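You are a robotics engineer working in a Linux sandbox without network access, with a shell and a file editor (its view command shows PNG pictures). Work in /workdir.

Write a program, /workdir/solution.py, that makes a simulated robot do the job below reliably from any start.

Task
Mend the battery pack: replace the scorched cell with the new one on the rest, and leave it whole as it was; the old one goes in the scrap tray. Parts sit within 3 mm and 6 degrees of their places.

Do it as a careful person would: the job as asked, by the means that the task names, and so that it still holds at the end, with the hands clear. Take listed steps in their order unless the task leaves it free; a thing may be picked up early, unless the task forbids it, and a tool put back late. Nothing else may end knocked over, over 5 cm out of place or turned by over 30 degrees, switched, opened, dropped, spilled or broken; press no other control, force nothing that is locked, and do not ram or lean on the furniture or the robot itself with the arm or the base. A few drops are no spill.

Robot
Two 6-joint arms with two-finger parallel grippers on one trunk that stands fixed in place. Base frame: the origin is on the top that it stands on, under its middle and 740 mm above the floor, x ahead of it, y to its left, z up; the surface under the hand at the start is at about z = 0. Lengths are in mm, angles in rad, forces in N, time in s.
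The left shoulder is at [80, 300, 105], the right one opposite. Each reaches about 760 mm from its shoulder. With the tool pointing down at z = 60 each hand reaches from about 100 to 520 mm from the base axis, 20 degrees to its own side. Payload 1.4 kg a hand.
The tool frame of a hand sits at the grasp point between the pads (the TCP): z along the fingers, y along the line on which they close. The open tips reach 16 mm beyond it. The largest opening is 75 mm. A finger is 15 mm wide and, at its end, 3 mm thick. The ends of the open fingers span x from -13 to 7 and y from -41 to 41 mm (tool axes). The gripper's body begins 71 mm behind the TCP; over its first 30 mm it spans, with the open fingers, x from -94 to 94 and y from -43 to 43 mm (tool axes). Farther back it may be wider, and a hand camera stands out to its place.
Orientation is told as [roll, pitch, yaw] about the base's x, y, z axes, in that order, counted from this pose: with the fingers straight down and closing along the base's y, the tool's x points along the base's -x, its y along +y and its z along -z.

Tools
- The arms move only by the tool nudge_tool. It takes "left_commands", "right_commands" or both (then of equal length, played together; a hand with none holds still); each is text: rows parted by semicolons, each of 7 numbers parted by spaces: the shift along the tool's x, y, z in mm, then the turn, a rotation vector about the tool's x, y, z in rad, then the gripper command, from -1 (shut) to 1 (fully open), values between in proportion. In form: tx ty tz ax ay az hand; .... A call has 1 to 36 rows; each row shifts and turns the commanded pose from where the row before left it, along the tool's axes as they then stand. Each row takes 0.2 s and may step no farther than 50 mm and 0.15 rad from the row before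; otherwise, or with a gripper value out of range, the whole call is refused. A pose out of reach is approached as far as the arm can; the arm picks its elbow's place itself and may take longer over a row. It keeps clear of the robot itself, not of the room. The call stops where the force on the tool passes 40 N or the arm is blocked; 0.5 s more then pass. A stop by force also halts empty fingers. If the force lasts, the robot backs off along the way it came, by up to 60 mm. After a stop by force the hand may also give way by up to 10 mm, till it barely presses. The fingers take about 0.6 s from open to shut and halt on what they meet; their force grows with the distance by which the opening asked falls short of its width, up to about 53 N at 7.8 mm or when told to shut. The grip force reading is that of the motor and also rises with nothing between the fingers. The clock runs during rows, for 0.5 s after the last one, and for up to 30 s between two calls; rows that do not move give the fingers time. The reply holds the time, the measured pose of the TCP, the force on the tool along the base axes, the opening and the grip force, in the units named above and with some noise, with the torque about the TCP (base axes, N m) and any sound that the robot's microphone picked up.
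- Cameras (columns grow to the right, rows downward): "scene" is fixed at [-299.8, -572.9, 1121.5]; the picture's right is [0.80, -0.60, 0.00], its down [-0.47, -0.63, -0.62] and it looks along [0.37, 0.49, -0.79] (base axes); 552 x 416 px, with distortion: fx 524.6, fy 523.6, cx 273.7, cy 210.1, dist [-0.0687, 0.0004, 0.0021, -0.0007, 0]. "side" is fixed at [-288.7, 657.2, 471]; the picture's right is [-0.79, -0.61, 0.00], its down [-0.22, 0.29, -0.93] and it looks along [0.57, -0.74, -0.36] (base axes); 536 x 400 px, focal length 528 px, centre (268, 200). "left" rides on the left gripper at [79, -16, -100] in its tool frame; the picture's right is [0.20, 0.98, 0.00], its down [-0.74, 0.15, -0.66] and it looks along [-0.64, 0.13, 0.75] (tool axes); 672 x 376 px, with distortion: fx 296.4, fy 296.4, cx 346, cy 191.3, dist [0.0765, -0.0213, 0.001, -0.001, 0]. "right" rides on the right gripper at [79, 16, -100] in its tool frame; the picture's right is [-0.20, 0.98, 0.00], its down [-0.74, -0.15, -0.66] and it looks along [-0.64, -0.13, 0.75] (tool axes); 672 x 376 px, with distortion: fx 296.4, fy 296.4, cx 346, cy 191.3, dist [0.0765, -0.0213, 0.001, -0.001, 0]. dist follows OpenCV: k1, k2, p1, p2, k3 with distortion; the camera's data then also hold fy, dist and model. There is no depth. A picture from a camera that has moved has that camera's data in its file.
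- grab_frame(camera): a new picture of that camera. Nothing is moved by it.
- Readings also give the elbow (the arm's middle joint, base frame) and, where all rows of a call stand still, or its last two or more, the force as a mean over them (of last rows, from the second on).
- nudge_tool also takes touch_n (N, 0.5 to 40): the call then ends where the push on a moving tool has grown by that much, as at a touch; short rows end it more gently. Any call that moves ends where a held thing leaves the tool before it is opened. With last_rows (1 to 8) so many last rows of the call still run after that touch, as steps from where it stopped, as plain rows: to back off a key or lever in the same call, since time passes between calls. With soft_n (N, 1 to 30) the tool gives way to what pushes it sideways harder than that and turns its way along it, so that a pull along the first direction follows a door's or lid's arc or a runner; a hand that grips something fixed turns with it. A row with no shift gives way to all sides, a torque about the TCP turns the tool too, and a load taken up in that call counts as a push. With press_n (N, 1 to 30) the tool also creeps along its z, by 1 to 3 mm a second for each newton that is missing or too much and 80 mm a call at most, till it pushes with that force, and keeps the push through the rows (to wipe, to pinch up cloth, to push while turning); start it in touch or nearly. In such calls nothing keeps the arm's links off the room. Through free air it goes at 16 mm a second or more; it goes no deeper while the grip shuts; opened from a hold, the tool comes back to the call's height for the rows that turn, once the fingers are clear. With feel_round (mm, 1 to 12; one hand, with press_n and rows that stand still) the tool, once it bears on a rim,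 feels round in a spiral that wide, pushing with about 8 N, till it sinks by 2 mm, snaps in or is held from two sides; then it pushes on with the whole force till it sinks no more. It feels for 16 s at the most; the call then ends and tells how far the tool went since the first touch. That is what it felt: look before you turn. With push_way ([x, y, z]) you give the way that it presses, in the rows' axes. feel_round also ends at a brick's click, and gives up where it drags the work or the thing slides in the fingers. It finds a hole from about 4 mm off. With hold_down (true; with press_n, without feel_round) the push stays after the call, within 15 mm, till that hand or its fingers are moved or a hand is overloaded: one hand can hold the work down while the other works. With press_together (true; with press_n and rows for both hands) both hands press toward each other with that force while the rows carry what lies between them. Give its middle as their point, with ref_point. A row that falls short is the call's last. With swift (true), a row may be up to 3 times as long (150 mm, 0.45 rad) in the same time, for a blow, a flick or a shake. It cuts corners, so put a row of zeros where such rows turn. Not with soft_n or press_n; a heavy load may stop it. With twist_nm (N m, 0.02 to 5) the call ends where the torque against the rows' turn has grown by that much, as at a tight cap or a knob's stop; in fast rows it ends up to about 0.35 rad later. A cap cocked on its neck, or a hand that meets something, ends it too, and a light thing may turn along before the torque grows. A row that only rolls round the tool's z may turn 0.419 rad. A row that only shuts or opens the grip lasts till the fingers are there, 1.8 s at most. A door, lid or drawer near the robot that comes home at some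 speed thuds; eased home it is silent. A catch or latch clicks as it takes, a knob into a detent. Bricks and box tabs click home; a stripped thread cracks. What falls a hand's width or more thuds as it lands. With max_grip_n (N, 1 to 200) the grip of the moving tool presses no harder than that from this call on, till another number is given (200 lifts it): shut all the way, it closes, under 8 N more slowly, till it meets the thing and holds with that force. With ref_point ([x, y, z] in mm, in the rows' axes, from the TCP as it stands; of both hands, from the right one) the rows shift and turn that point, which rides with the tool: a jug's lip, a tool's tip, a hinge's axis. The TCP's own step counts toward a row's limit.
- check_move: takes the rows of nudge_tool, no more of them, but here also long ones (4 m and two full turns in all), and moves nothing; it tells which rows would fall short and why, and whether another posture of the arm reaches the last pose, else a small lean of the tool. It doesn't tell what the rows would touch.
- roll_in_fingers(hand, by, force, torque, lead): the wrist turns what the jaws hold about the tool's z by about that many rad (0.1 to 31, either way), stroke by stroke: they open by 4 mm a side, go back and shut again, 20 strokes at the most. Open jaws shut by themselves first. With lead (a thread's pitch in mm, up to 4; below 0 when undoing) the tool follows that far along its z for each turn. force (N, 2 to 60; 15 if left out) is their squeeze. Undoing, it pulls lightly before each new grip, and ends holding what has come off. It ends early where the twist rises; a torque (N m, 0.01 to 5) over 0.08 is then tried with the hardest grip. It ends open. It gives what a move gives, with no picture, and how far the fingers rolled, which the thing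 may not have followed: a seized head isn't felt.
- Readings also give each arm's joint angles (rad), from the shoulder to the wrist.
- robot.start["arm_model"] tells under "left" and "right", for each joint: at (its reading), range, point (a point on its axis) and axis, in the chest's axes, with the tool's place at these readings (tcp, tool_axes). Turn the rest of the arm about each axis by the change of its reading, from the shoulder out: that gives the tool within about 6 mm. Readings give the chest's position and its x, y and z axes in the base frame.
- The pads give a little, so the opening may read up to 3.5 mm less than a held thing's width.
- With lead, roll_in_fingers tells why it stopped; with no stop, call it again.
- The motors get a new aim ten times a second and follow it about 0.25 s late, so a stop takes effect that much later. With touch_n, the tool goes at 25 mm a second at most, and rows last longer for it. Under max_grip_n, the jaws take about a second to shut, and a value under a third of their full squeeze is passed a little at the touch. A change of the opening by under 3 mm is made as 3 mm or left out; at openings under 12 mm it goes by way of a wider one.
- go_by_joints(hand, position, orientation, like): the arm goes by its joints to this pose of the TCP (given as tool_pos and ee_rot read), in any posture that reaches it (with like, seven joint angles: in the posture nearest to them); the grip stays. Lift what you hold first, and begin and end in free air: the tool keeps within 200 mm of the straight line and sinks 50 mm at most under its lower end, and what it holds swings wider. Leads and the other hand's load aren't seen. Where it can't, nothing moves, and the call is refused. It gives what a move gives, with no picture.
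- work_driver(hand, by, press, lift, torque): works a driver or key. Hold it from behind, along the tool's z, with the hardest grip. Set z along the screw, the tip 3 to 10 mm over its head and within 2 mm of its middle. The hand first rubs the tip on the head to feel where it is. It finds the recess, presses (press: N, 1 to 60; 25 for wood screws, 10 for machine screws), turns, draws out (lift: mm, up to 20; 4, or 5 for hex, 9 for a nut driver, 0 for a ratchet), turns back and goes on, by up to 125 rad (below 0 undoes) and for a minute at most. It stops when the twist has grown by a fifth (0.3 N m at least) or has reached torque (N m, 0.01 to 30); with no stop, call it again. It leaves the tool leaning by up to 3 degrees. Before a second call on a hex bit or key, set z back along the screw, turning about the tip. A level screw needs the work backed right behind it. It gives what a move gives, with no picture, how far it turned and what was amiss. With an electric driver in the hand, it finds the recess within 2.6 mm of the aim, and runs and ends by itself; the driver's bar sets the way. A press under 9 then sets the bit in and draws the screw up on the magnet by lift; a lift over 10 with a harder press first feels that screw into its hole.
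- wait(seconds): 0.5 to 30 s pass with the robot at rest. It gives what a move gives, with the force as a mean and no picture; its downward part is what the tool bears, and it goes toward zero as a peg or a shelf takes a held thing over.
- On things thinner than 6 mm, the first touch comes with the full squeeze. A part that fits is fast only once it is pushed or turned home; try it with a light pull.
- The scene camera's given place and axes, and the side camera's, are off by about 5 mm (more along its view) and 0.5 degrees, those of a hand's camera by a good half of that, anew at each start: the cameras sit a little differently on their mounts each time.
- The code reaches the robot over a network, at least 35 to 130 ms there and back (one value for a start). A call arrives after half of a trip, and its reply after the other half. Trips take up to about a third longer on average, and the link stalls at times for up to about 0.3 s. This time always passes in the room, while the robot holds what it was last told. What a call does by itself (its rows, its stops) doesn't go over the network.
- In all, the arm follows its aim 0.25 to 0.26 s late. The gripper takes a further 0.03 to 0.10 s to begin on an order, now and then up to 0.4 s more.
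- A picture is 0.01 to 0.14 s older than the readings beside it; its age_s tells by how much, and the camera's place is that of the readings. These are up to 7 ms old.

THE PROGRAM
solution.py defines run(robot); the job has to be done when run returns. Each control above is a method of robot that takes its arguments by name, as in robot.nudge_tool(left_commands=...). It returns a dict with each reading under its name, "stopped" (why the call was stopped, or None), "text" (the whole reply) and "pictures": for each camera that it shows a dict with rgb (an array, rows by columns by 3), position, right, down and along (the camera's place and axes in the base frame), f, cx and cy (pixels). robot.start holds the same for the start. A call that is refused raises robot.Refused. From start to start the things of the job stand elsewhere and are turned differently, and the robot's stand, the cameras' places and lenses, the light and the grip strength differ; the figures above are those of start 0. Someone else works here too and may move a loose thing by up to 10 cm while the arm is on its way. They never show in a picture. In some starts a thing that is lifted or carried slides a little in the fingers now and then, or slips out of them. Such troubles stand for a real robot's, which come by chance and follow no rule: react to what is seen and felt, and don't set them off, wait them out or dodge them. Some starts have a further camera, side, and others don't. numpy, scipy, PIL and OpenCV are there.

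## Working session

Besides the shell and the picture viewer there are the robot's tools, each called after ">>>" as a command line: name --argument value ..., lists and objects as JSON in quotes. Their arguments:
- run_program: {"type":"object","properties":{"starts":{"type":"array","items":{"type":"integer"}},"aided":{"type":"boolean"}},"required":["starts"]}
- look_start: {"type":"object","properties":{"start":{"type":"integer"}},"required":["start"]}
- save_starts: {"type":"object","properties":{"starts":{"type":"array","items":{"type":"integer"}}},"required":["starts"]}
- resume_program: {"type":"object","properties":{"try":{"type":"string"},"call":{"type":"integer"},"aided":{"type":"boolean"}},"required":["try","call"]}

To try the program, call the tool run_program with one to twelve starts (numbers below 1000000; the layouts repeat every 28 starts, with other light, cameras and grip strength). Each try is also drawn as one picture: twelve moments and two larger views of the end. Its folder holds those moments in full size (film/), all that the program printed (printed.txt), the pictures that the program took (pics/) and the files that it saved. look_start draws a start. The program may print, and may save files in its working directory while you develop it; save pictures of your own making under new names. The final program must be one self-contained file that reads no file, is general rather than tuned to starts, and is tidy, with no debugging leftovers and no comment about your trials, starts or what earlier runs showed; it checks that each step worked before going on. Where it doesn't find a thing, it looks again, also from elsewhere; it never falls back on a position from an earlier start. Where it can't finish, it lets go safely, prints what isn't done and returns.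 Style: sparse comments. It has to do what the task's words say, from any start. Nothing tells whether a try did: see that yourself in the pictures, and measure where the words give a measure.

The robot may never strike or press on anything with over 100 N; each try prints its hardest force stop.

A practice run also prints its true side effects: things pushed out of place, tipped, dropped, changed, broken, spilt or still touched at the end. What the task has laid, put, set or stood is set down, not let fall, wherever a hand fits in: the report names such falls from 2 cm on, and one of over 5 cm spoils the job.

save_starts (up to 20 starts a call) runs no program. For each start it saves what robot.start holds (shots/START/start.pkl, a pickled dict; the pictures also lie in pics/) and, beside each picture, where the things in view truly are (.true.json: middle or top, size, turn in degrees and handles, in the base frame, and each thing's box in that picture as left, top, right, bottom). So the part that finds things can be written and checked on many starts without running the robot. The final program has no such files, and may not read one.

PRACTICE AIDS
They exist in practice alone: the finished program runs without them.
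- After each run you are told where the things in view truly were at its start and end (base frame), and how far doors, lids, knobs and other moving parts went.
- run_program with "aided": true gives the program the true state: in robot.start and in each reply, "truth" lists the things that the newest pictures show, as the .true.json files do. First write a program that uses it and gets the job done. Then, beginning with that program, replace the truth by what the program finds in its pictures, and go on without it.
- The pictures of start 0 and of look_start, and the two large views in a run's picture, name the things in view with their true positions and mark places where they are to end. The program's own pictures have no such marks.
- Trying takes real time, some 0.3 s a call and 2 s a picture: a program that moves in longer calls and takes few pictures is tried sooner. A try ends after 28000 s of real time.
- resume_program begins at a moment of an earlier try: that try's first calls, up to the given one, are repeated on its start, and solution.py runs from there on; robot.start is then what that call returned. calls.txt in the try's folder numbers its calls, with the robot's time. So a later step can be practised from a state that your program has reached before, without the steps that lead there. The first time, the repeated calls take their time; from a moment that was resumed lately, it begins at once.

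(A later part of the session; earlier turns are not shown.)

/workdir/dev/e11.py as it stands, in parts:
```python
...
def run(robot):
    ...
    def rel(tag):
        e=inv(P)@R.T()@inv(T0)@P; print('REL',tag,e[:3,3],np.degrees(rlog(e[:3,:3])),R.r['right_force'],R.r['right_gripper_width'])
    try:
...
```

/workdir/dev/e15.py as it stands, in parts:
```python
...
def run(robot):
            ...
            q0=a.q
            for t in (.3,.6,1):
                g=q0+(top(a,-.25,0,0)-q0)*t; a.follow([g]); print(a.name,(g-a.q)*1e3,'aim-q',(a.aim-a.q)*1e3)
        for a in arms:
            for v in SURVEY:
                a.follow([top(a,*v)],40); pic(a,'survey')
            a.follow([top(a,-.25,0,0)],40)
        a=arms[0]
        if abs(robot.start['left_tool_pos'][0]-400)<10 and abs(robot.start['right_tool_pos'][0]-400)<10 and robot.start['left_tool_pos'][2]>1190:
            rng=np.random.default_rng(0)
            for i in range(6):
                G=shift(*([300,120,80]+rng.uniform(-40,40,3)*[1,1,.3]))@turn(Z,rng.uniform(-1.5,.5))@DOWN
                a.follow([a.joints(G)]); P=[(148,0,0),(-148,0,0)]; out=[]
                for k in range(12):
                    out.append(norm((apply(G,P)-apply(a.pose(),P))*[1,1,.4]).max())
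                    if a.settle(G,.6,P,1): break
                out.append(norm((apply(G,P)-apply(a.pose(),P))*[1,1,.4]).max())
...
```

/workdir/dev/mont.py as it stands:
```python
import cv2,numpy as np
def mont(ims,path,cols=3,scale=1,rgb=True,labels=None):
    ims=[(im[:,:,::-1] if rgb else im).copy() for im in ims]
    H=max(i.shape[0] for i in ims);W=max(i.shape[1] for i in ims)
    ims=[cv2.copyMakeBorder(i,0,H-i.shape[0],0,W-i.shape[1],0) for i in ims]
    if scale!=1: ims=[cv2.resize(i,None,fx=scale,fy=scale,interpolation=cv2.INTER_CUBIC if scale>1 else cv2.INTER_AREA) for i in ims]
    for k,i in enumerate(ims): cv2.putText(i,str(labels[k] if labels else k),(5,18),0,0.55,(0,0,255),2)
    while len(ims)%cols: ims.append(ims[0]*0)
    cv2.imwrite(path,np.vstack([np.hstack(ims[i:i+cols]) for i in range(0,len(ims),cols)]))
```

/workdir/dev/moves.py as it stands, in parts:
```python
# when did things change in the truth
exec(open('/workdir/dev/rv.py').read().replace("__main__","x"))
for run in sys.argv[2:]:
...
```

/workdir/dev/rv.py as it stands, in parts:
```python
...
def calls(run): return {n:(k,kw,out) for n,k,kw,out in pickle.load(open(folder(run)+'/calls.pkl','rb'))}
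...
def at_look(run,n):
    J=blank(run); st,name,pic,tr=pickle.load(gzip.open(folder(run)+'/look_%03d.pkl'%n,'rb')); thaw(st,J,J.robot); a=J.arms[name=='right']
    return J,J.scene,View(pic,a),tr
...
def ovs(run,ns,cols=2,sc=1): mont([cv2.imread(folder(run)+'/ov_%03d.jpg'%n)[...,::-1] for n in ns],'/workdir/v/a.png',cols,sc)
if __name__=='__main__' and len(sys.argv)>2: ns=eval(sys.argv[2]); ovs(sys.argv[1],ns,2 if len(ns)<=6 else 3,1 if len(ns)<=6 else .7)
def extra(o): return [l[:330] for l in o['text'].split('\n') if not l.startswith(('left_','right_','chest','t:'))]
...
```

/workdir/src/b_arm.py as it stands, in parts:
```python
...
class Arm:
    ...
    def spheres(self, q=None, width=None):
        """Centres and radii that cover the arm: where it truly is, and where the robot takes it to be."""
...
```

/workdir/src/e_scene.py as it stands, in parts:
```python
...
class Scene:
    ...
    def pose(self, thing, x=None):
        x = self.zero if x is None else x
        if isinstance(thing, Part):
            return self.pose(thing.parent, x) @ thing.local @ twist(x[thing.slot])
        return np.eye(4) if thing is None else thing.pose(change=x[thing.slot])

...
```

```bash
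cd /workdir && python3 dev/rv.py 034_start4 "[64,69]"; cat > /tmp/q.py <<'E'
exec(open('/workdir/dev/rv.py').read().replace("__main__","x"))
C=calls('034_start4')
for n in range(63,69):
    k,kw,o=C[n]; print(n,k,o.get('right_tool_pos'),o.get('right_ee_rot'),o.get('right_force'),[t['name'] for t in o.get('truth') or [] if 'tray' in t['name']])
J,S,v,tr=at_look('034_start4',69); a=J.arms[1]; print(S.pose(S.tray)[:3,3]); sp=a.spheres()[0]; print(sp[14:].round(0))
E
python3 /tmp/q.py
```

```text
63 nudge_tool [219.1, -260.5, 61.8] [0.042, 0.683, -1.515] [1.7, 2.5, 1.6] ['scrap tray', 'scrap tray']
64 grab_frame None None None ['scrap tray', 'scrap tray']
65 nudge_tool [217.6, -260.3, 26.7] [0.046, 0.688, -1.506] [0.4, 0.4, 2.8] ['scrap tray', 'scrap tray']
66 nudge_tool [217.0, -259.1, 20.4] [0.049, 0.707, -1.513] [-3.0, -0.4, 13.1] ['scrap tray', 'scrap tray']
67 nudge_tool [212.8, -258.1, 23.0] [0.014, 0.721, -1.543] [-4.9, -4.3, 16.3] ['scrap tray', 'scrap tray']
68 nudge_tool [214.7, -303.4, 66.3] [0.005, 0.71, -1.541] [-1.0, 3.4, -0.4] ['scrap tray', 'scrap tray']
[ 323.98 -389.64   -0.05]
[[ 197. -368.  125.   30.]
 [ 233. -368.  124.   30.]
 [ 198. -401.   99.   30.]
 [ 230. -401.   98.   30.]
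 [ 215. -411.  139.   36.]
 [ 216. -431.  164.   36.]
 [ 235. -313.  210.   26.]
 [ 225. -351.  180.   15.]
 [ 247. -465.  137.   48.]
 [ 262. -482.  222.   52.]
 [ 221. -444.  266.   38.]
 [ 195. -421.  303.   38.]
 [ 170. -398.  339.   38.]
 [ 139. -370.  368.   42.]
 [  89. -325.  367.   48.]
 [  86. -322.  298.   42.]
 [  83. -319.  233.   42.]
 [  80. -316.  168.   42.]]
```

View /workdir/v/a.png

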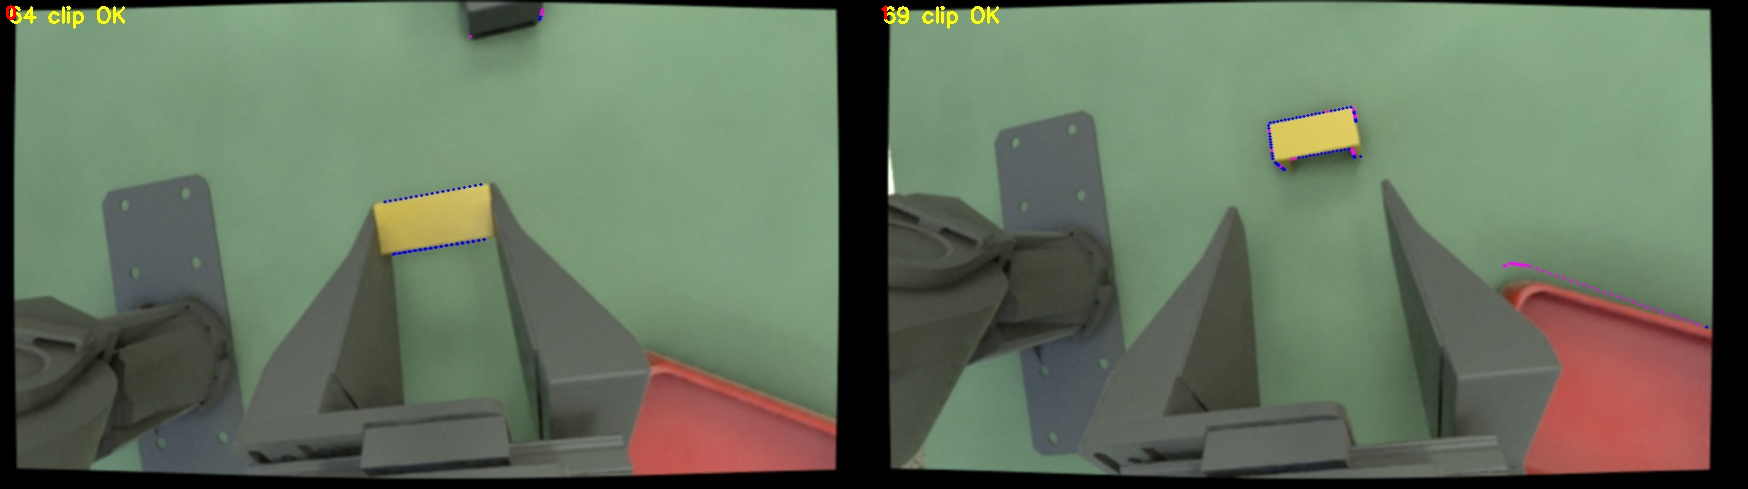

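```bash
cd /workdir; wc -l src/*.py; cat src/a_base.py src/b_arm.py
```

```text
  123 src/a_base.py
  230 src/b_arm.py
  102 src/c_view.py
  108 src/d_parts.py
  396 src/e_scene.py
  317 src/f_plan.py
  565 src/g_task.py
 1841 total
"""Replaces the scorched cell of a battery pack, using both arms and their hand cameras."""
import contextlib
import itertools
import re

import cv2
import numpy as np
from scipy import ndimage
from scipy.spatial.transform import Rotation

X, Y, Z = 0, 1, 2


class Setback(Exception):
    """A step did not work, but may be tried again."""


class Shortfall(Setback):
    """The robot ended a move short of its own body or of the other arm."""


# ---------------------------------------------------------------- geometry

def shift(x=0.0, y=0.0, z=0.0):
    T = np.eye(4)
    T[:3, 3] = x, y, z
    return T


def turn(axis, angle):
    T = np.eye(4)
    i, j = (axis + 1) % 3, (axis + 2) % 3
    T[i, i] = T[j, j] = np.cos(angle)
    T[j, i] = np.sin(angle)
    T[i, j] = -T[j, i]
    return T


def inverse(T):
    out = np.eye(4)
    out[:3, :3] = T[:3, :3].T
    out[:3, 3] = -T[:3, 3] @ T[:3, :3]
    return out


def apply(T, points):
    return np.asarray(points) @ T[:3, :3].T + T[:3, 3]


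def twist(v):
    T = shift(*v[:3])
    T[:3, :3] = cv2.Rodrigues(np.array(v[3:], float))[0]
    return T


def offset(A, B):
    """The shift and rotation vector that lead from pose A to pose B, in A's axes."""
    D = inverse(A) @ B
    return np.r_[D[:3, 3], Rotation.from_matrix(D[:3, :3]).as_rotvec()]


def raised(T, height):
    return shift(z=height) @ T


def heading(T):
    return np.arctan2(T[1, 0], T[0, 0])


def norm(v):
    return np.linalg.norm(v, axis=-1)


# ---------------------------------------------------------------- kinematics

DOWN = turn(Y, np.pi)
TO_TOOL = shift(166.3, 0, -44) @ turn(Y, np.pi / 2)
AXES = Z, Y, Y, Y, Z, X
LINKS = [shift(20), shift(z=264), shift(245, 0, 60), shift(74), shift()]
LOWER = np.array([-2.3, -1.53, -1.24, -1.53, -1.53, -2.05])
UPPER = np.array([2.3, 2.05, 1.48, 1.53, 1.53, 2.05])


def chain(side, q):
    """The frames of the six joints and of the tool."""
    frames = [shift(60, 300 * side, 105) @ turn(Z, q[0])]
    for link, axis, angle in zip(LINKS, AXES[1:], q[1:]):
        frames.append(frames[-1] @ link @ turn(axis, angle))
    return frames + [frames[-1] @ TO_TOOL]


def forward(side, q):
    return chain(side, q)[-1]


def jacobian(side, q, point=(0, 0, 0)):
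    frames = chain(side, q)
    axes = np.array([F[:3, axis] for F, axis in zip(frames, AXES)])
    levers = apply(frames[-1], point) - [F[:3, 3] for F in frames[:6]]
    return np.vstack([np.cross(axes, levers).T, axes.T])


def backward(side, T):
    wrist = T @ inverse(TO_TOOL)
    w = wrist[:3, 3] - [60, 300 * side, 105]
    swing = np.arctan2(w[1], w[0])
    M = turn(Z, -swing) @ wrist
    pitch = np.arctan2(-M[2, 0], M[0, 0])
    out, up = np.hypot(w[0], w[1]) - 20 - 74 * np.cos(pitch), w[2] + 74 * np.sin(pitch)
    reach = np.hypot(out, up)
    cosine = (264 ** 2 + reach ** 2 - 245 ** 2 - 60 ** 2) / (2 * 264 * reach)
    if abs(cosine) > 1:
        return None
    shoulder = np.arctan2(out, up) - np.arccos(cosine)
    forearm = np.arctan2(264 * np.cos(shoulder) - up, out - 264 * np.sin(shoulder)) + np.arctan2(60, 245)
    return np.array([swing, shoulder, forearm - shoulder, pitch - forearm,
                     np.arcsin(np.clip(M[1, 0], -1, 1)), np.arctan2(-M[1, 2], M[1, 1])])


def joint_room(q):
    return min((q - LOWER).min(), (UPPER - q).min())


# ---------------------------------------------------------------- moving a soft arm

STIFFNESS = np.array([80, 80, 80, 10, 10, 10]) * 1e3
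FRICTION = np.array([7, 22, 19, 18, 20, 13]) * 1e-3
BACKLASH = np.array([2.7, 0.5, 0.0, 1.0, 2.0, 2.0]) * 1e-3
# An arm's calibration: joint offsets, posture-bound joint errors, backlash, base pose, camera mount.
OFFSETS, DRIFT, SLACK, BASE, MOUNT = (slice(i, i + 6) for i in range(0, 30, 6))
CALIBRATION_SPREAD = np.r_[[0.02] * 3, [0.06] * 3, np.array([1.2, 1.5, 1.5, 4, 3, 2]) * 1e-3, [8e-4] * 6,
                           [5] * 3, [0.012] * 3, [2, 2, 3], [0.006] * 3]
FINGER = np.array([(-3, 1.5, 9, 7), (-5, 3, -5, 11), (-8, 6, -22, 15), (-12, 10, -45, 21), (-38, 6, -50, 17),
                   (-15, 12, -65, 24), (-66, 8, -68, 19)])
PALM = np.array([(-20, 18, -85, 30), (-20, -18, -85, 30), (-62, 16, -89, 30), (-62, -16, -89, 30),
                 (-42, 0, -125, 36), (-40, 0, -157, 36), (79, -16, -112, 26), (30, -8, -115, 15)])
LIMBS = np.array([(5, 0, 50, 48), (-5, 0, 22, 52), (195, 0, 60, 38), (145, 0, 60, 38), (95, 0, 60, 38),
                  (45, 0, 50, 42), (0, 0, 0, 48), (0, 0, 195, 42), (0, 0, 130, 42), (0, 0, 65, 42)])
SPHERE_FRAMES = [6] * (2 * len(FINGER) + len(PALM)) + [4, 3, 2, 2, 2, 2, 2, 1, 1, 1]
# The robot counts an arm as blocked that lags much farther behind its aim than this.
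LONGEST_LAG, WIDEST_LAG = 104, np.repeat([0.172, 0.33], 3)
JOINT_SETS = [list(s) for n in range(1, 7) for s in itertools.combinations(range(6), n)]


def read_pose(reply, name):
    roll, pitch, yaw = reply[name + '_ee_rot']
    return shift(*reply[name + '_tool_pos']) @ turn(Z, yaw) @ turn(Y, pitch) @ turn(X, roll) @ DOWN


class Arm:
    def __init__(self, robot, name, side):
        self.robot, self.name, self.side = robot, name, side
        self.calibration = np.zeros(30)
        self.lead = np.array([FRICTION, -FRICTION])
        self.gap = np.zeros(6)
        self.q = self.aim = self.read_joints(robot.start)
        self.other, self.in_step = None, False
        self.width = self.opening = robot.start[name + '_gripper_width']
        self.sounds, self.gain = '', np.ones(3)
        self.held_width = self.weight = self.force = 0
        picture = robot.start['pictures'][name]
        u, _, v = np.linalg.svd(np.array([picture[k] for k in ('right', 'down', 'along')]).T)
        camera = shift(*picture['position'])
        camera[:3, :3] = u @ v
        self.mount = inverse(forward(side, self.q)) @ camera

    def read_joints(self, reply):
        r, s = reply[self.name + '_joint angles'], self.side
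        q = np.array([-s * r[0], r[1], r[3] - np.pi / 2, r[4], s * (r[5] - np.pi / 2), -s * r[6]])
        T = forward(s, q)
        weights = np.repeat([1 / 0.15, 1 / 0.001], 3)
        error = (offset(T, read_pose(reply, self.name)).reshape(2, 3) @ T[:3, :3].T).ravel() * weights
        J = jacobian(s, q) * weights[:, None]
        return q + np.linalg.solve(J.T @ J + np.eye(6) / 0.0006 ** 2, J.T @ error)

    def refresh(self, reply):
        q = self.read_joints(reply)
        self.gap = np.clip(self.gap + (q - self.q) / BACKLASH.max(), -1, 1)
        self.q, self.width = q, reply[self.name + '_gripper_width']
        self.sounds += str(reply.get('heard') or '')

    def bias(self, gap=None, change=0):
        c = self.calibration + change
        return c[OFFSETS] + c[DRIFT] - (BACKLASH + c[SLACK]) * (self.gap if gap is None else gap)

    def pose(self, q=None, gap=None, change=0):
        """Where the tool truly is at the joint readings q."""
        base = twist((self.calibration + change)[BASE])
        return base @ forward(self.side, (self.q if q is None else q) + self.bias(gap, change))

    def spheres(self, q=None, width=None):
        """Centres and radii that cover the arm: where it truly is, and where the robot takes it to be."""
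        q = self.q if q is None else q
        frames = np.array([twist(self.calibration[BASE]) @ chain(self.side, q + self.bias()), chain(self.side, q)])
        finger = FINGER + [0, (self.width if width is None else width) / 2, 0, 0]
        balls = np.vstack([finger, finger * [1, -1, 1, 1], PALM * [1, self.side, 1, 1], LIMBS])
        spheres = (frames[:, SPHERE_FRAMES] @ (balls * [1, 1, 1, 0] + [0, 0, 0, 1])[..., None])[..., 0]
        spheres[..., 3] = balls[:, 3]
        return spheres

    def joints(self, T):
        """The joint readings that put the tool at T, or None."""
        q = backward(self.side, inverse(twist(self.calibration[BASE])) @ T)
        return None if q is None or joint_room(q - self.bias()) < 0 else q - self.bias()

    def send(self, aims, still=1):
        """Commands joint aims as rows, and keeps account of the commanded pose that they add up to."""
        stops = [self.aim]
        for aim in np.clip(np.reshape(aims, (-1, 6)), LOWER, UPPER):
            step = offset(forward(self.side, stops[-1]), forward(self.side, aim))
            stops += list(np.linspace(stops[-1], aim, int(max(norm(step[:3]) / 42, norm(step[3:]) / 0.13)) + 2)[1:])
        stops += stops[-1:] * still
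        for i in range(0, len(stops) - 1, 36):
            self.command(stops[i:i + 37])

    def command(self, stops):
        poses, grip = [forward(self.side, q) for q in stops], np.clip(self.opening / 37.5 - 1, -1, 1)
        rows = [offset(a, b) for a, b in zip(poses, poses[1:])]
        text = '; '.join(' '.join('%.5f' % v for v in (*row, grip)) for row in rows)
        reply = self.robot.nudge_tool(**{self.name + '_commands': text})
        self.aim, lost = stops[-1], reply[self.name + '_gripper_width'] < self.held_width - 5
        for arm in self, self.other:
            arm.refresh(reply)
            if reply['stopped'] or lost:
                arm.in_step = False
            if reply['stopped']:
                arm.aim, arm.force = arm.q, 0
        if lost and not reply['stopped']:
            self.aim, self.force = self.q + self.leading(0), 0
        if lost or reply['stopped']:
            raise Setback('the %s hand %s' % (self.name, 'lost its load' if lost else 'was held up'))
        if short := re.search(r'out of reach.*?row (\d+).*?short by ([\d.]+) mm', reply['text']):
            row = min(int(short[1]), len(rows))
            missing = min(1, float(short[2]) / (norm(rows[row - 1][:3]) + 0.1))
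            self.aim, self.in_step = stops[row] + (stops[row - 1] - stops[row]) * missing, False
            raise Shortfall('the %s arm came too near the rest of the robot' % self.name)

    def reset_aim(self):
        """Makes the robot's commanded pose known again; needs free air."""
        T = forward(self.side, np.clip(self.q, LOWER, UPPER))
        angles = Rotation.from_matrix((T @ DOWN)[:3, :3]).as_euler('xyz')
        try:
            self.refresh(self.robot.go_by_joints(hand=self.name, position=T[:3, 3].tolist(),
                                                 orientation=angles.tolist()))
            self.aim, self.in_step = backward(self.side, T), True
        except self.robot.Refused:
            pass

    def grip(self, opening):
        self.opening, self.held_width, self.weight = opening, 0, 0
        self.send([], still=4)
        self.held_width = self.width if opening == 0 else 0

    def let_go(self):
        """Opens the fingers, but not so far that they wedge themselves between walls."""
        width = self.width
        self.grip(min(width + 14, 75))
        if self.width < self.opening - 2:
            self.grip((width + self.width) / 2 + 0.7)

    def leading(self, way):
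        """How far the aim has to lead each joint to move it up, down or, at way 0, not at all."""
        return self.lead.mean(0) + way * (self.lead[0] - self.lead[1]) / 2 + self.give(self.q, self.weight)

    def give(self, q, force):
        return jacobian(self.side, q)[2] * force / STIFFNESS

    def learn_lead(self, way, extra=0):
        seen = np.clip((self.aim - self.q - self.give(self.q, self.weight) + extra) * way, 0, 2.5 * FRICTION) * way
        for j in np.flatnonzero(way * self.in_step):
            self.lead[int(way[j] < 0), j] += 0.35 * (seen[j] - self.lead[int(way[j] < 0), j])

    def follow(self, path, pace=30, free=True):
        """Runs through joint waypoints at about `pace` mm a row."""
        path = np.array([self.q] + list(path))
        poses = [forward(self.side, q) for q in path]
        steps = np.array([offset(a, b) for a, b in zip(poses, poses[1:])])
        along = np.r_[0, np.cumsum(np.maximum(norm(steps[:, :3]), 280 * norm(steps[:, 3:])) + 1e-6)]
        count = np.arange(int(along[-1] / pace) + 3) + 1
        speed = np.minimum(1, np.minimum(count / 2.5, count[::-1] / 4))
        marks = np.cumsum(speed) / speed.sum() * along[-1]
        stops = np.array([np.interp(marks, along, joint) for joint in path.T]).T
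        rates = np.diff(stops, axis=0, prepend=[self.q])
        ways = np.clip(rates / (0.08 * abs(rates).max(1, keepdims=True) + 1e-4), -1, 1)
        self.force = 0
        self.send(stops + self.leading(ways))
        way = np.trunc(ways[-1])
        self.gap = np.where(way != 0, way, self.gap)
        if free and along[-1] > 10:
            self.learn_lead(way)

    def line(self, goal, pace=20, free=True):
        start = self.pose()
        step = offset(start, goal)
        path = [self.joints(start @ twist(step * t)) for t in np.linspace(0, 1, int(norm(step[:3]) / 8) + 2)[1:]]
        if any(q is None for q in path):
            raise Setback('a pose is out of reach')
        self.follow(path, pace, free)

    def settle(self, goal, tolerance, points=((0, 0, 0),), tries=5):
        """Trims single joints till the given tool points are in place; the others rest on their friction."""
        def error():
            T = self.pose()
            spin = T[:3, :3] @ offset(T, goal)[3:]
            return (apply(goal, points) - apply(T, points)) * [1, 1, 0.4], spin * 25

        for _ in range(tries):
            gaps, spin = error()
            if max(norm(gaps).max(), norm(spin)) < tolerance:
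                return True
            blocks = [jacobian(self.side, self.q + self.bias(), p) for p in points]
            J = np.vstack([b[:3] * [[1], [1], [0.4]] for b in blocks] + [blocks[0][3:] * 25])
            wanted = np.r_[gaps.ravel(), spin]
            options = []
            for chosen in JOINT_SETS:
                step = np.zeros(6)
                step[chosen] = np.linalg.lstsq(J[:, chosen], wanted, rcond=None)[0]
                noise = np.sum((J[:, chosen] * 0.0007) ** 2) + np.sum((J * step * 0.12) ** 2)
                options.append((np.sum((wanted - J @ step) ** 2) + noise, step))
            step = min(options, key=lambda option: option[0])[1]
            way, before = np.sign(step), self.q
            step += abs(way) * (way - self.gap) * (BACKLASH + self.calibration[SLACK])
            self.send([self.q + step + self.leading(way) - way * 0.001])
            self.learn_lead(way, way * 0.002 * (way * (self.q - before) < 0.0007))
        gaps, spin = error()
        return max(norm(gaps).max(), norm(spin)) < tolerance

    def dip(self, depth, rows=3):
        """Goes down by the shoulder alone, which is more repeatable than a move of all joints."""
        way = np.eye(6)[1]
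        step = way * depth / -jacobian(self.side, self.q)[2, 1]
        self.send([self.q + self.leading(way) + step * t for t in np.linspace(0, 1, rows + 1)])

    def pushing(self, q, force):
        """The aim at which the tool, held up at q, pushes upward with that force, and the share that can be had."""
        give = self.give(q, force)
        lead = self.leading(0) + give + 0.5 * FRICTION * np.clip(give / 0.02, -1, 1)
        lag = norm(apply(forward(self.side, q + lead) - forward(self.side, q), [0, 0, -60]))
        room = np.minimum(np.where(lead > 0, UPPER - q, q - LOWER).clip(0) + 0.03, WIDEST_LAG)
        share = 1 / max(1, lag / LONGEST_LAG, (abs(lead) / room).max())
        return q + share * lead, share

    def push(self, force, q=None, rows=3):
        """Pushes as hard as asked, or else as hard as the robot allows."""
        aim, self.force = self.pushing(self.q if q is None else q, force)[0], force
        with contextlib.suppress(Shortfall):
            self.send(np.linspace(self.aim, aim, rows + 1)[1:])

    def ease_off(self):
        if self.force:
            self.send(np.linspace(self.aim, self.q + self.leading(0), 4)[1:])
            self.force = 0
```

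```bash
cd /workdir; cat src/c_view.py src/d_parts.py
```

```text
# ---------------------------------------------------------------- pictures

TABLE, DARK, YELLOW, WHITE, TEAL, RED, BROWN, HIDDEN = range(8)
PALETTE = np.array([[90, 125, 90], [55, 52, 58], [205, 160, 60], [200, 195, 190],
                    [50, 160, 115], [170, 50, 50], [100, 65, 50]], np.float32)
SHADING = np.array([0.17, 0.17, 0.4, 0.1, 0.4, 0.4, 0.3])
WIDTH, HEIGHT, FOCUS = 672, 376, 296.4
CENTRE = np.array([335.5, 187.5])
# Outlines of the fingers and the gripper's body in the right camera, shut and fully open, from the centre.
HAND_OUTLINES = [
    ([(-5, -40), (-1, -39), (12, -3), (75, 81), (85, 109), (85, 190), (-10, 190), (-10, 157), (-10, 57), (-8, -16)],
     [(79, -57), (86, -55), (112, -20), (233, 70), (251, 97), (200, 190), (120, 190), (120, 157), (97, 57), (80, -31)]),
    ([(-3, -40), (-7, -39), (-20, -1), (-75, 89), (-100, 190), (5, 190), (5, 135), (0, -16)],
     [(-81, -25), (-87, -24), (-105, 14), (-185, 99), (-230, 190), (-60, 190), (-62, 135), (-73, -1)]),
    ([(-95, 135), (-20, 128), (20, 124), (135, 113), (160, 190), (-100, 190)],
     [(-225, 155), (-20, 130), (20, 126), (150, 120), (160, 190), (-230, 190)])]


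def project(points):
    return points[..., :2] / np.maximum(points[..., 2:], 1.0) * FOCUS + CENTRE


def rays(pixels):
    return np.concatenate([(pixels - CENTRE) / FOCUS, np.ones_like(pixels[..., :1])], -1)


def tones(rgb):
    """Two hues and, with less weight, the brightness."""
    r, g, b = np.moveaxis(np.log(rgb + 6), -1, 0)
    return np.stack([g - r, g - b, 0.3 * np.log(rgb.mean(-1) + 6)], -1)


def contrast(first, second):
    """The mix of red, green and blue that tells two colours apart best, however they are shaded."""
    shades = PALETTE[[first, second]] * SHADING[[first, second], None]
    return np.linalg.solve(shades.T @ shades + 20 ** 2 * np.eye(3), PALETTE[second] - PALETTE[first])


TONES = tones(PALETTE)
CONTRASTS = np.array([[contrast(a, b) for b in range(HIDDEN)] for a in range(HIDDEN)])


class View:
    """A hand camera's picture, undistorted, evened out by the table's colour and sorted into colours."""

    def __init__(self, picture, arm):
        self.arm, self.q, self.gap, self.width = arm, arm.q, arm.gap, arm.width
        lens = np.array([[picture['f'], 0, picture['cx'] - 0.5],
                         [0, picture.get('fy', picture['f']), picture['cy'] - 0.5], [0, 0, 1]])
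        pinhole = np.array([[FOCUS, 0, CENTRE[0]], [0, FOCUS, CENTRE[1]], [0, 0, 1]])
        maps = cv2.initUndistortRectifyMap(lens, np.array(picture.get('dist', [0] * 5), float), None, pinhole,
                                           (WIDTH, HEIGHT), cv2.CV_32FC1)
        raw = np.asarray(picture['rgb'], np.float32)
        rgb = cv2.GaussianBlur(cv2.remap(raw, *maps, cv2.INTER_LINEAR), (0, 0), 0.7)
        self.border = cv2.remap(np.ones(raw.shape[:2], np.float32), *maps, cv2.INTER_LINEAR) < 0.99
        r, g, b = np.moveaxis(rgb, -1, 0)
        green = (g > 1.06 * r) & (g < 1.9 * r) & (g > 1.08 * b) & (g > 30)
        if green.mean() > 0.04:
            arm.gain = PALETTE[TABLE] / np.median(rgb[green], 0)
        self.rgb = (rgb * arm.gain).astype(np.float32)
        smooth = tones(cv2.GaussianBlur(self.rgb, (0, 0), 0.8))
        self.colours = np.argmin([norm(smooth - tone) for tone in TONES], 0).astype(np.uint8)
        self.colours[(self.colours == TABLE) & (smooth[..., 0] < 0.17)] = WHITE

    def hide(self, spheres, slip):
        """Blanks out the own hand, displaced by `slip` pixels, and spheres given in the camera's axes."""
        mask = self.border.astype(np.uint8)
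        for shut, wide in HAND_OUTLINES:
            outline = np.add(shut, np.subtract(wide, shut) * self.width / 75) * [-self.arm.side, 1]
            cv2.fillPoly(mask, [np.int32(np.round(outline + CENTRE + slip))], 1)
        mask = cv2.dilate(mask, np.ones((7, 7), np.uint8))
        for *centre, radius in spheres:
            if centre[2] > radius and norm(centre[:2]) < 2.5 * centre[2]:
                stretch = (norm(centre) / centre[2]) ** 0.5
                cv2.circle(mask, project(np.array(centre)).astype(int).tolist(),
                           int(FOCUS * (radius + 2) / centre[2] * stretch), 1, -1)
        self.colours[mask > 0] = HIDDEN

    def colour_at(self, pixels):
        u, v = np.moveaxis(np.round(pixels), -1, 0)
        inside = (u >= 2) & (u < WIDTH - 2) & (v >= 2) & (v < HEIGHT - 2)
        return np.where(inside, self.colours[(v * inside).astype(int), (u * inside).astype(int)], HIDDEN)

    def crossings(self, pixels, normals, sides, reach):
        """Along each normal, the best places where the expected two colours meet, and how well they do."""
        steps = np.arange(-2 * reach - 6, 2 * reach + 7) / 2
        lines = (pixels[:, None] + steps[:, None] * normals[:, None]).astype(np.float32)
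        rgb = cv2.remap(self.rgb, lines, None, cv2.INTER_LINEAR, borderMode=cv2.BORDER_REPLICATE)
        slope = np.einsum('nsk,nk->ns', rgb[:, 7:-3] - rgb[:, 3:-7], CONTRASTS[sides[:, 0], sides[:, 1]]).clip(0)
        before, here, after = slope[:, :-2], slope[:, 1:-1], slope[:, 2:]
        tone, (first, second) = tones(rgb), TONES[sides.T][:, :, None]
        apart = second - first
        low, high = tone[:, 1:-11], tone[:, 11:-1]
        change = np.sum((high - low) * apart, -1) / norm(apart) ** 2
        misfit = np.maximum(norm(low - first), norm(high - second)) / norm(apart)
        score = np.clip(4 * change - 1, 0, 1) * np.clip(3 - 3 * misfit, 0, 1) * ((here >= before) & (here > after))
        score *= (self.colour_at(lines[:, 6:-6]) != HIDDEN) * here / ndimage.maximum_filter1d(here + 1e-6, 9, 1)
        places = steps[6:-6] + 0.25 * (before - after) / np.minimum(before - 2 * here + after, -1e-6)
        best = np.argsort(-score, 1)[:, :4]
        return np.take_along_axis(places, best, 1), np.take_along_axis(score, best, 1)


# ---------------------------------------------------------------- parts

class Solid:
    """A box, or a rod along x, of one colour, with points and directions along its edges."""

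    def __init__(self, colour, xs, ys, zs, rod=False):
        self.colour, self.rod = colour, rod
        self.low, self.high = np.sort(np.array([xs, ys, zs], float)).T
        self.middle, self.half = (self.low + self.high) / 2, (self.high - self.low) / 2
        self.hull = np.array(list(itertools.product(xs, ys, zs)) * 2, float)
        points, ways = [], []
        if rod:
            angles = np.arange(16) * np.pi / 8
            ring = np.c_[0 * angles, np.cos(angles), np.sin(angles)]
            points = [[x, 0, 0] + self.middle * [0, 1, 1] + ring * self.half[1] for x in xs]
            ways = [np.cross([1, 0, 0], ring)] * 2
            self.hull = np.vstack(points)[::2]
        for axis in () if rod else np.flatnonzero(self.half > 1.4):
            for corner in self.hull[:8]:
                if corner[axis] == self.low[axis] and (self.half[Z] > 0.2 or corner[Z] == self.high[Z]):
                    points.append(self.along(corner, axis))
                    ways.append(0 * points[-1] + np.eye(3)[axis])
        self.points, self.ways = np.vstack(points), np.vstack(ways)

    def along(self, point, axis):
        count = int(2 * (2 * self.half[axis]) ** 0.65)
        line = np.tile(point, (count, 1))
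        line[:, axis] = np.linspace(self.low[axis] + 1, self.high[axis] - 1, count)
        return line

    def edges(self, eye):
        _, y, z = eye - self.middle
        if not self.rod or np.hypot(y, z) <= self.half[1]:
            return self.points, self.ways
        angles = np.arctan2(z, y) + np.array([-1, 1]) * np.arccos(self.half[1] / np.hypot(y, z))
        sides = np.vstack([self.along(self.middle + self.half * [0, np.cos(a), np.sin(a)], X) for a in angles])
        return np.vstack([self.points, sides]), np.vstack([self.ways, 0 * sides + [1, 0, 0]])

    def depths(self, eye, ways):
        """How far along each ray from the eye the solid is met."""
        ends = (np.array([self.low, self.high])[..., None] - eye[:, None]) / (ways + 1e-12)
        enter, leave = ends.min(0), ends.max(0)
        if self.rod:
            start, square = (eye - self.middle)[1:], ways[1] ** 2 + ways[2] ** 2 + 1e-12
            nearest = -(start @ ways[1:]) / square
            chord = nearest ** 2 - (start @ start - self.half[1] ** 2) / square
            chord = np.sign(chord) * np.sqrt(abs(chord))
            enter[1:], leave[1:] = nearest - chord, nearest + chord
        enter = enter.max(0)
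        return np.where((enter <= leave.min(0)) & (enter > 0), enter, np.inf)


def both(half):
    return -half, half


def cell_solids(colour):
    """The wrap, the red positive end, and the bare negative end, which looks like the table."""
    return [Solid(shade, xs, both(radius), both(radius), True)
            for shade, xs, radius in ((colour, (-32.4, 26), 8.8), (RED, (26, 32.5), 8.9), (TABLE, (-32.5, -31), 8.1))]


SHELL = [Solid(DARK, both(148), both(17), (0, 5.8))] + [
    Solid(DARK, (142 * s, 145.5 * s), both(13.5), (0, 13.7)) for s in (-1, 1)] + [
    Solid(HIDDEN, (x - 4, x + 4), both(9.5), (2.5, 21.5), True) for x in range(-138, 139, 69)]
PLUG = [Solid(DARK, both(24.3), (17, 30), (0, 8.6)), Solid(YELLOW, both(17.5), (21.5, 30.8), (3, 9.6))]
LID = [Solid(DARK, both(148), both(17), both(9.5)), Solid(WHITE, both(35.3), both(12.25), (9.7, 9.72))]
CLIP = [Solid(YELLOW, both(9.15), both(20.45), (10.7, 13.3))] + [
    Solid(YELLOW, both(9.15), (17.3 * s, 20.45 * s), (-13, 13.3)) for s in (-1, 1)]
TRAY = [Solid(RED, both(57), both(42), (0, 4))] + [
    Solid(RED, xs, ys, (2, 28)) for s in (-1, 1)
    for xs, ys in (((57 * s, 60 * s), both(43)), (both(58), (42 * s, 45 * s)))]
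LID_SEAT = shift(z=15.5)
CLIP_SEATS = [shift(x, 0, 15) for x in (-104, 104)]
BAYS = [shift(x, 0, 12) for x in (-103.5, -34.5, 34.5, 103.5)]


class Part:
    """A rigid thing whose parent is the table (None), another part or an arm."""

    def __init__(self, name, solids, marks=(), rests=(np.eye(4),), blur=1.0, play=1.0, depth=4.0,
                 handle=np.eye(4), weight=0.0):
        self.name, self.solids, self.marks, self.rests = name, solids, marks, rests
        self.blur, self.play, self.depth, self.handle, self.weight = blur, np.array(play), depth, handle, weight
        self.parent = self.local = self.seen = self.seat = None
        self.round, self.dropped = solids[0].rod, False
        self.hull = np.vstack([solid.hull for solid in solids])

    def lowest(self, T):
        return apply(T, self.hull)[:, 2].min()

    def resting(self, T):
        """The pose T, moved up or down onto the table."""
        return raised(T, -self.lowest(T))

    def flat(self, T):
        """The pose T, tipped onto the nearest face and laid on the table."""
        up = T[:3, abs(T[2, :3]).argmax()]
        tip = Rotation.align_vectors([0, 0, np.sign(up[2])], up)[0].as_rotvec()
        return self.resting(shift(*T[:3, 3]) @ twist(np.r_[0, 0, 0, tip]) @ shift(*-T[:3, 3]) @ T)

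    def width(self, grasp):
        return np.ptp(apply(inverse(grasp), self.hull)[:, 1])

    def ends(self):
        return np.outer([-1, 1], [self.hull[:, 0].max(), 0, 0])
```

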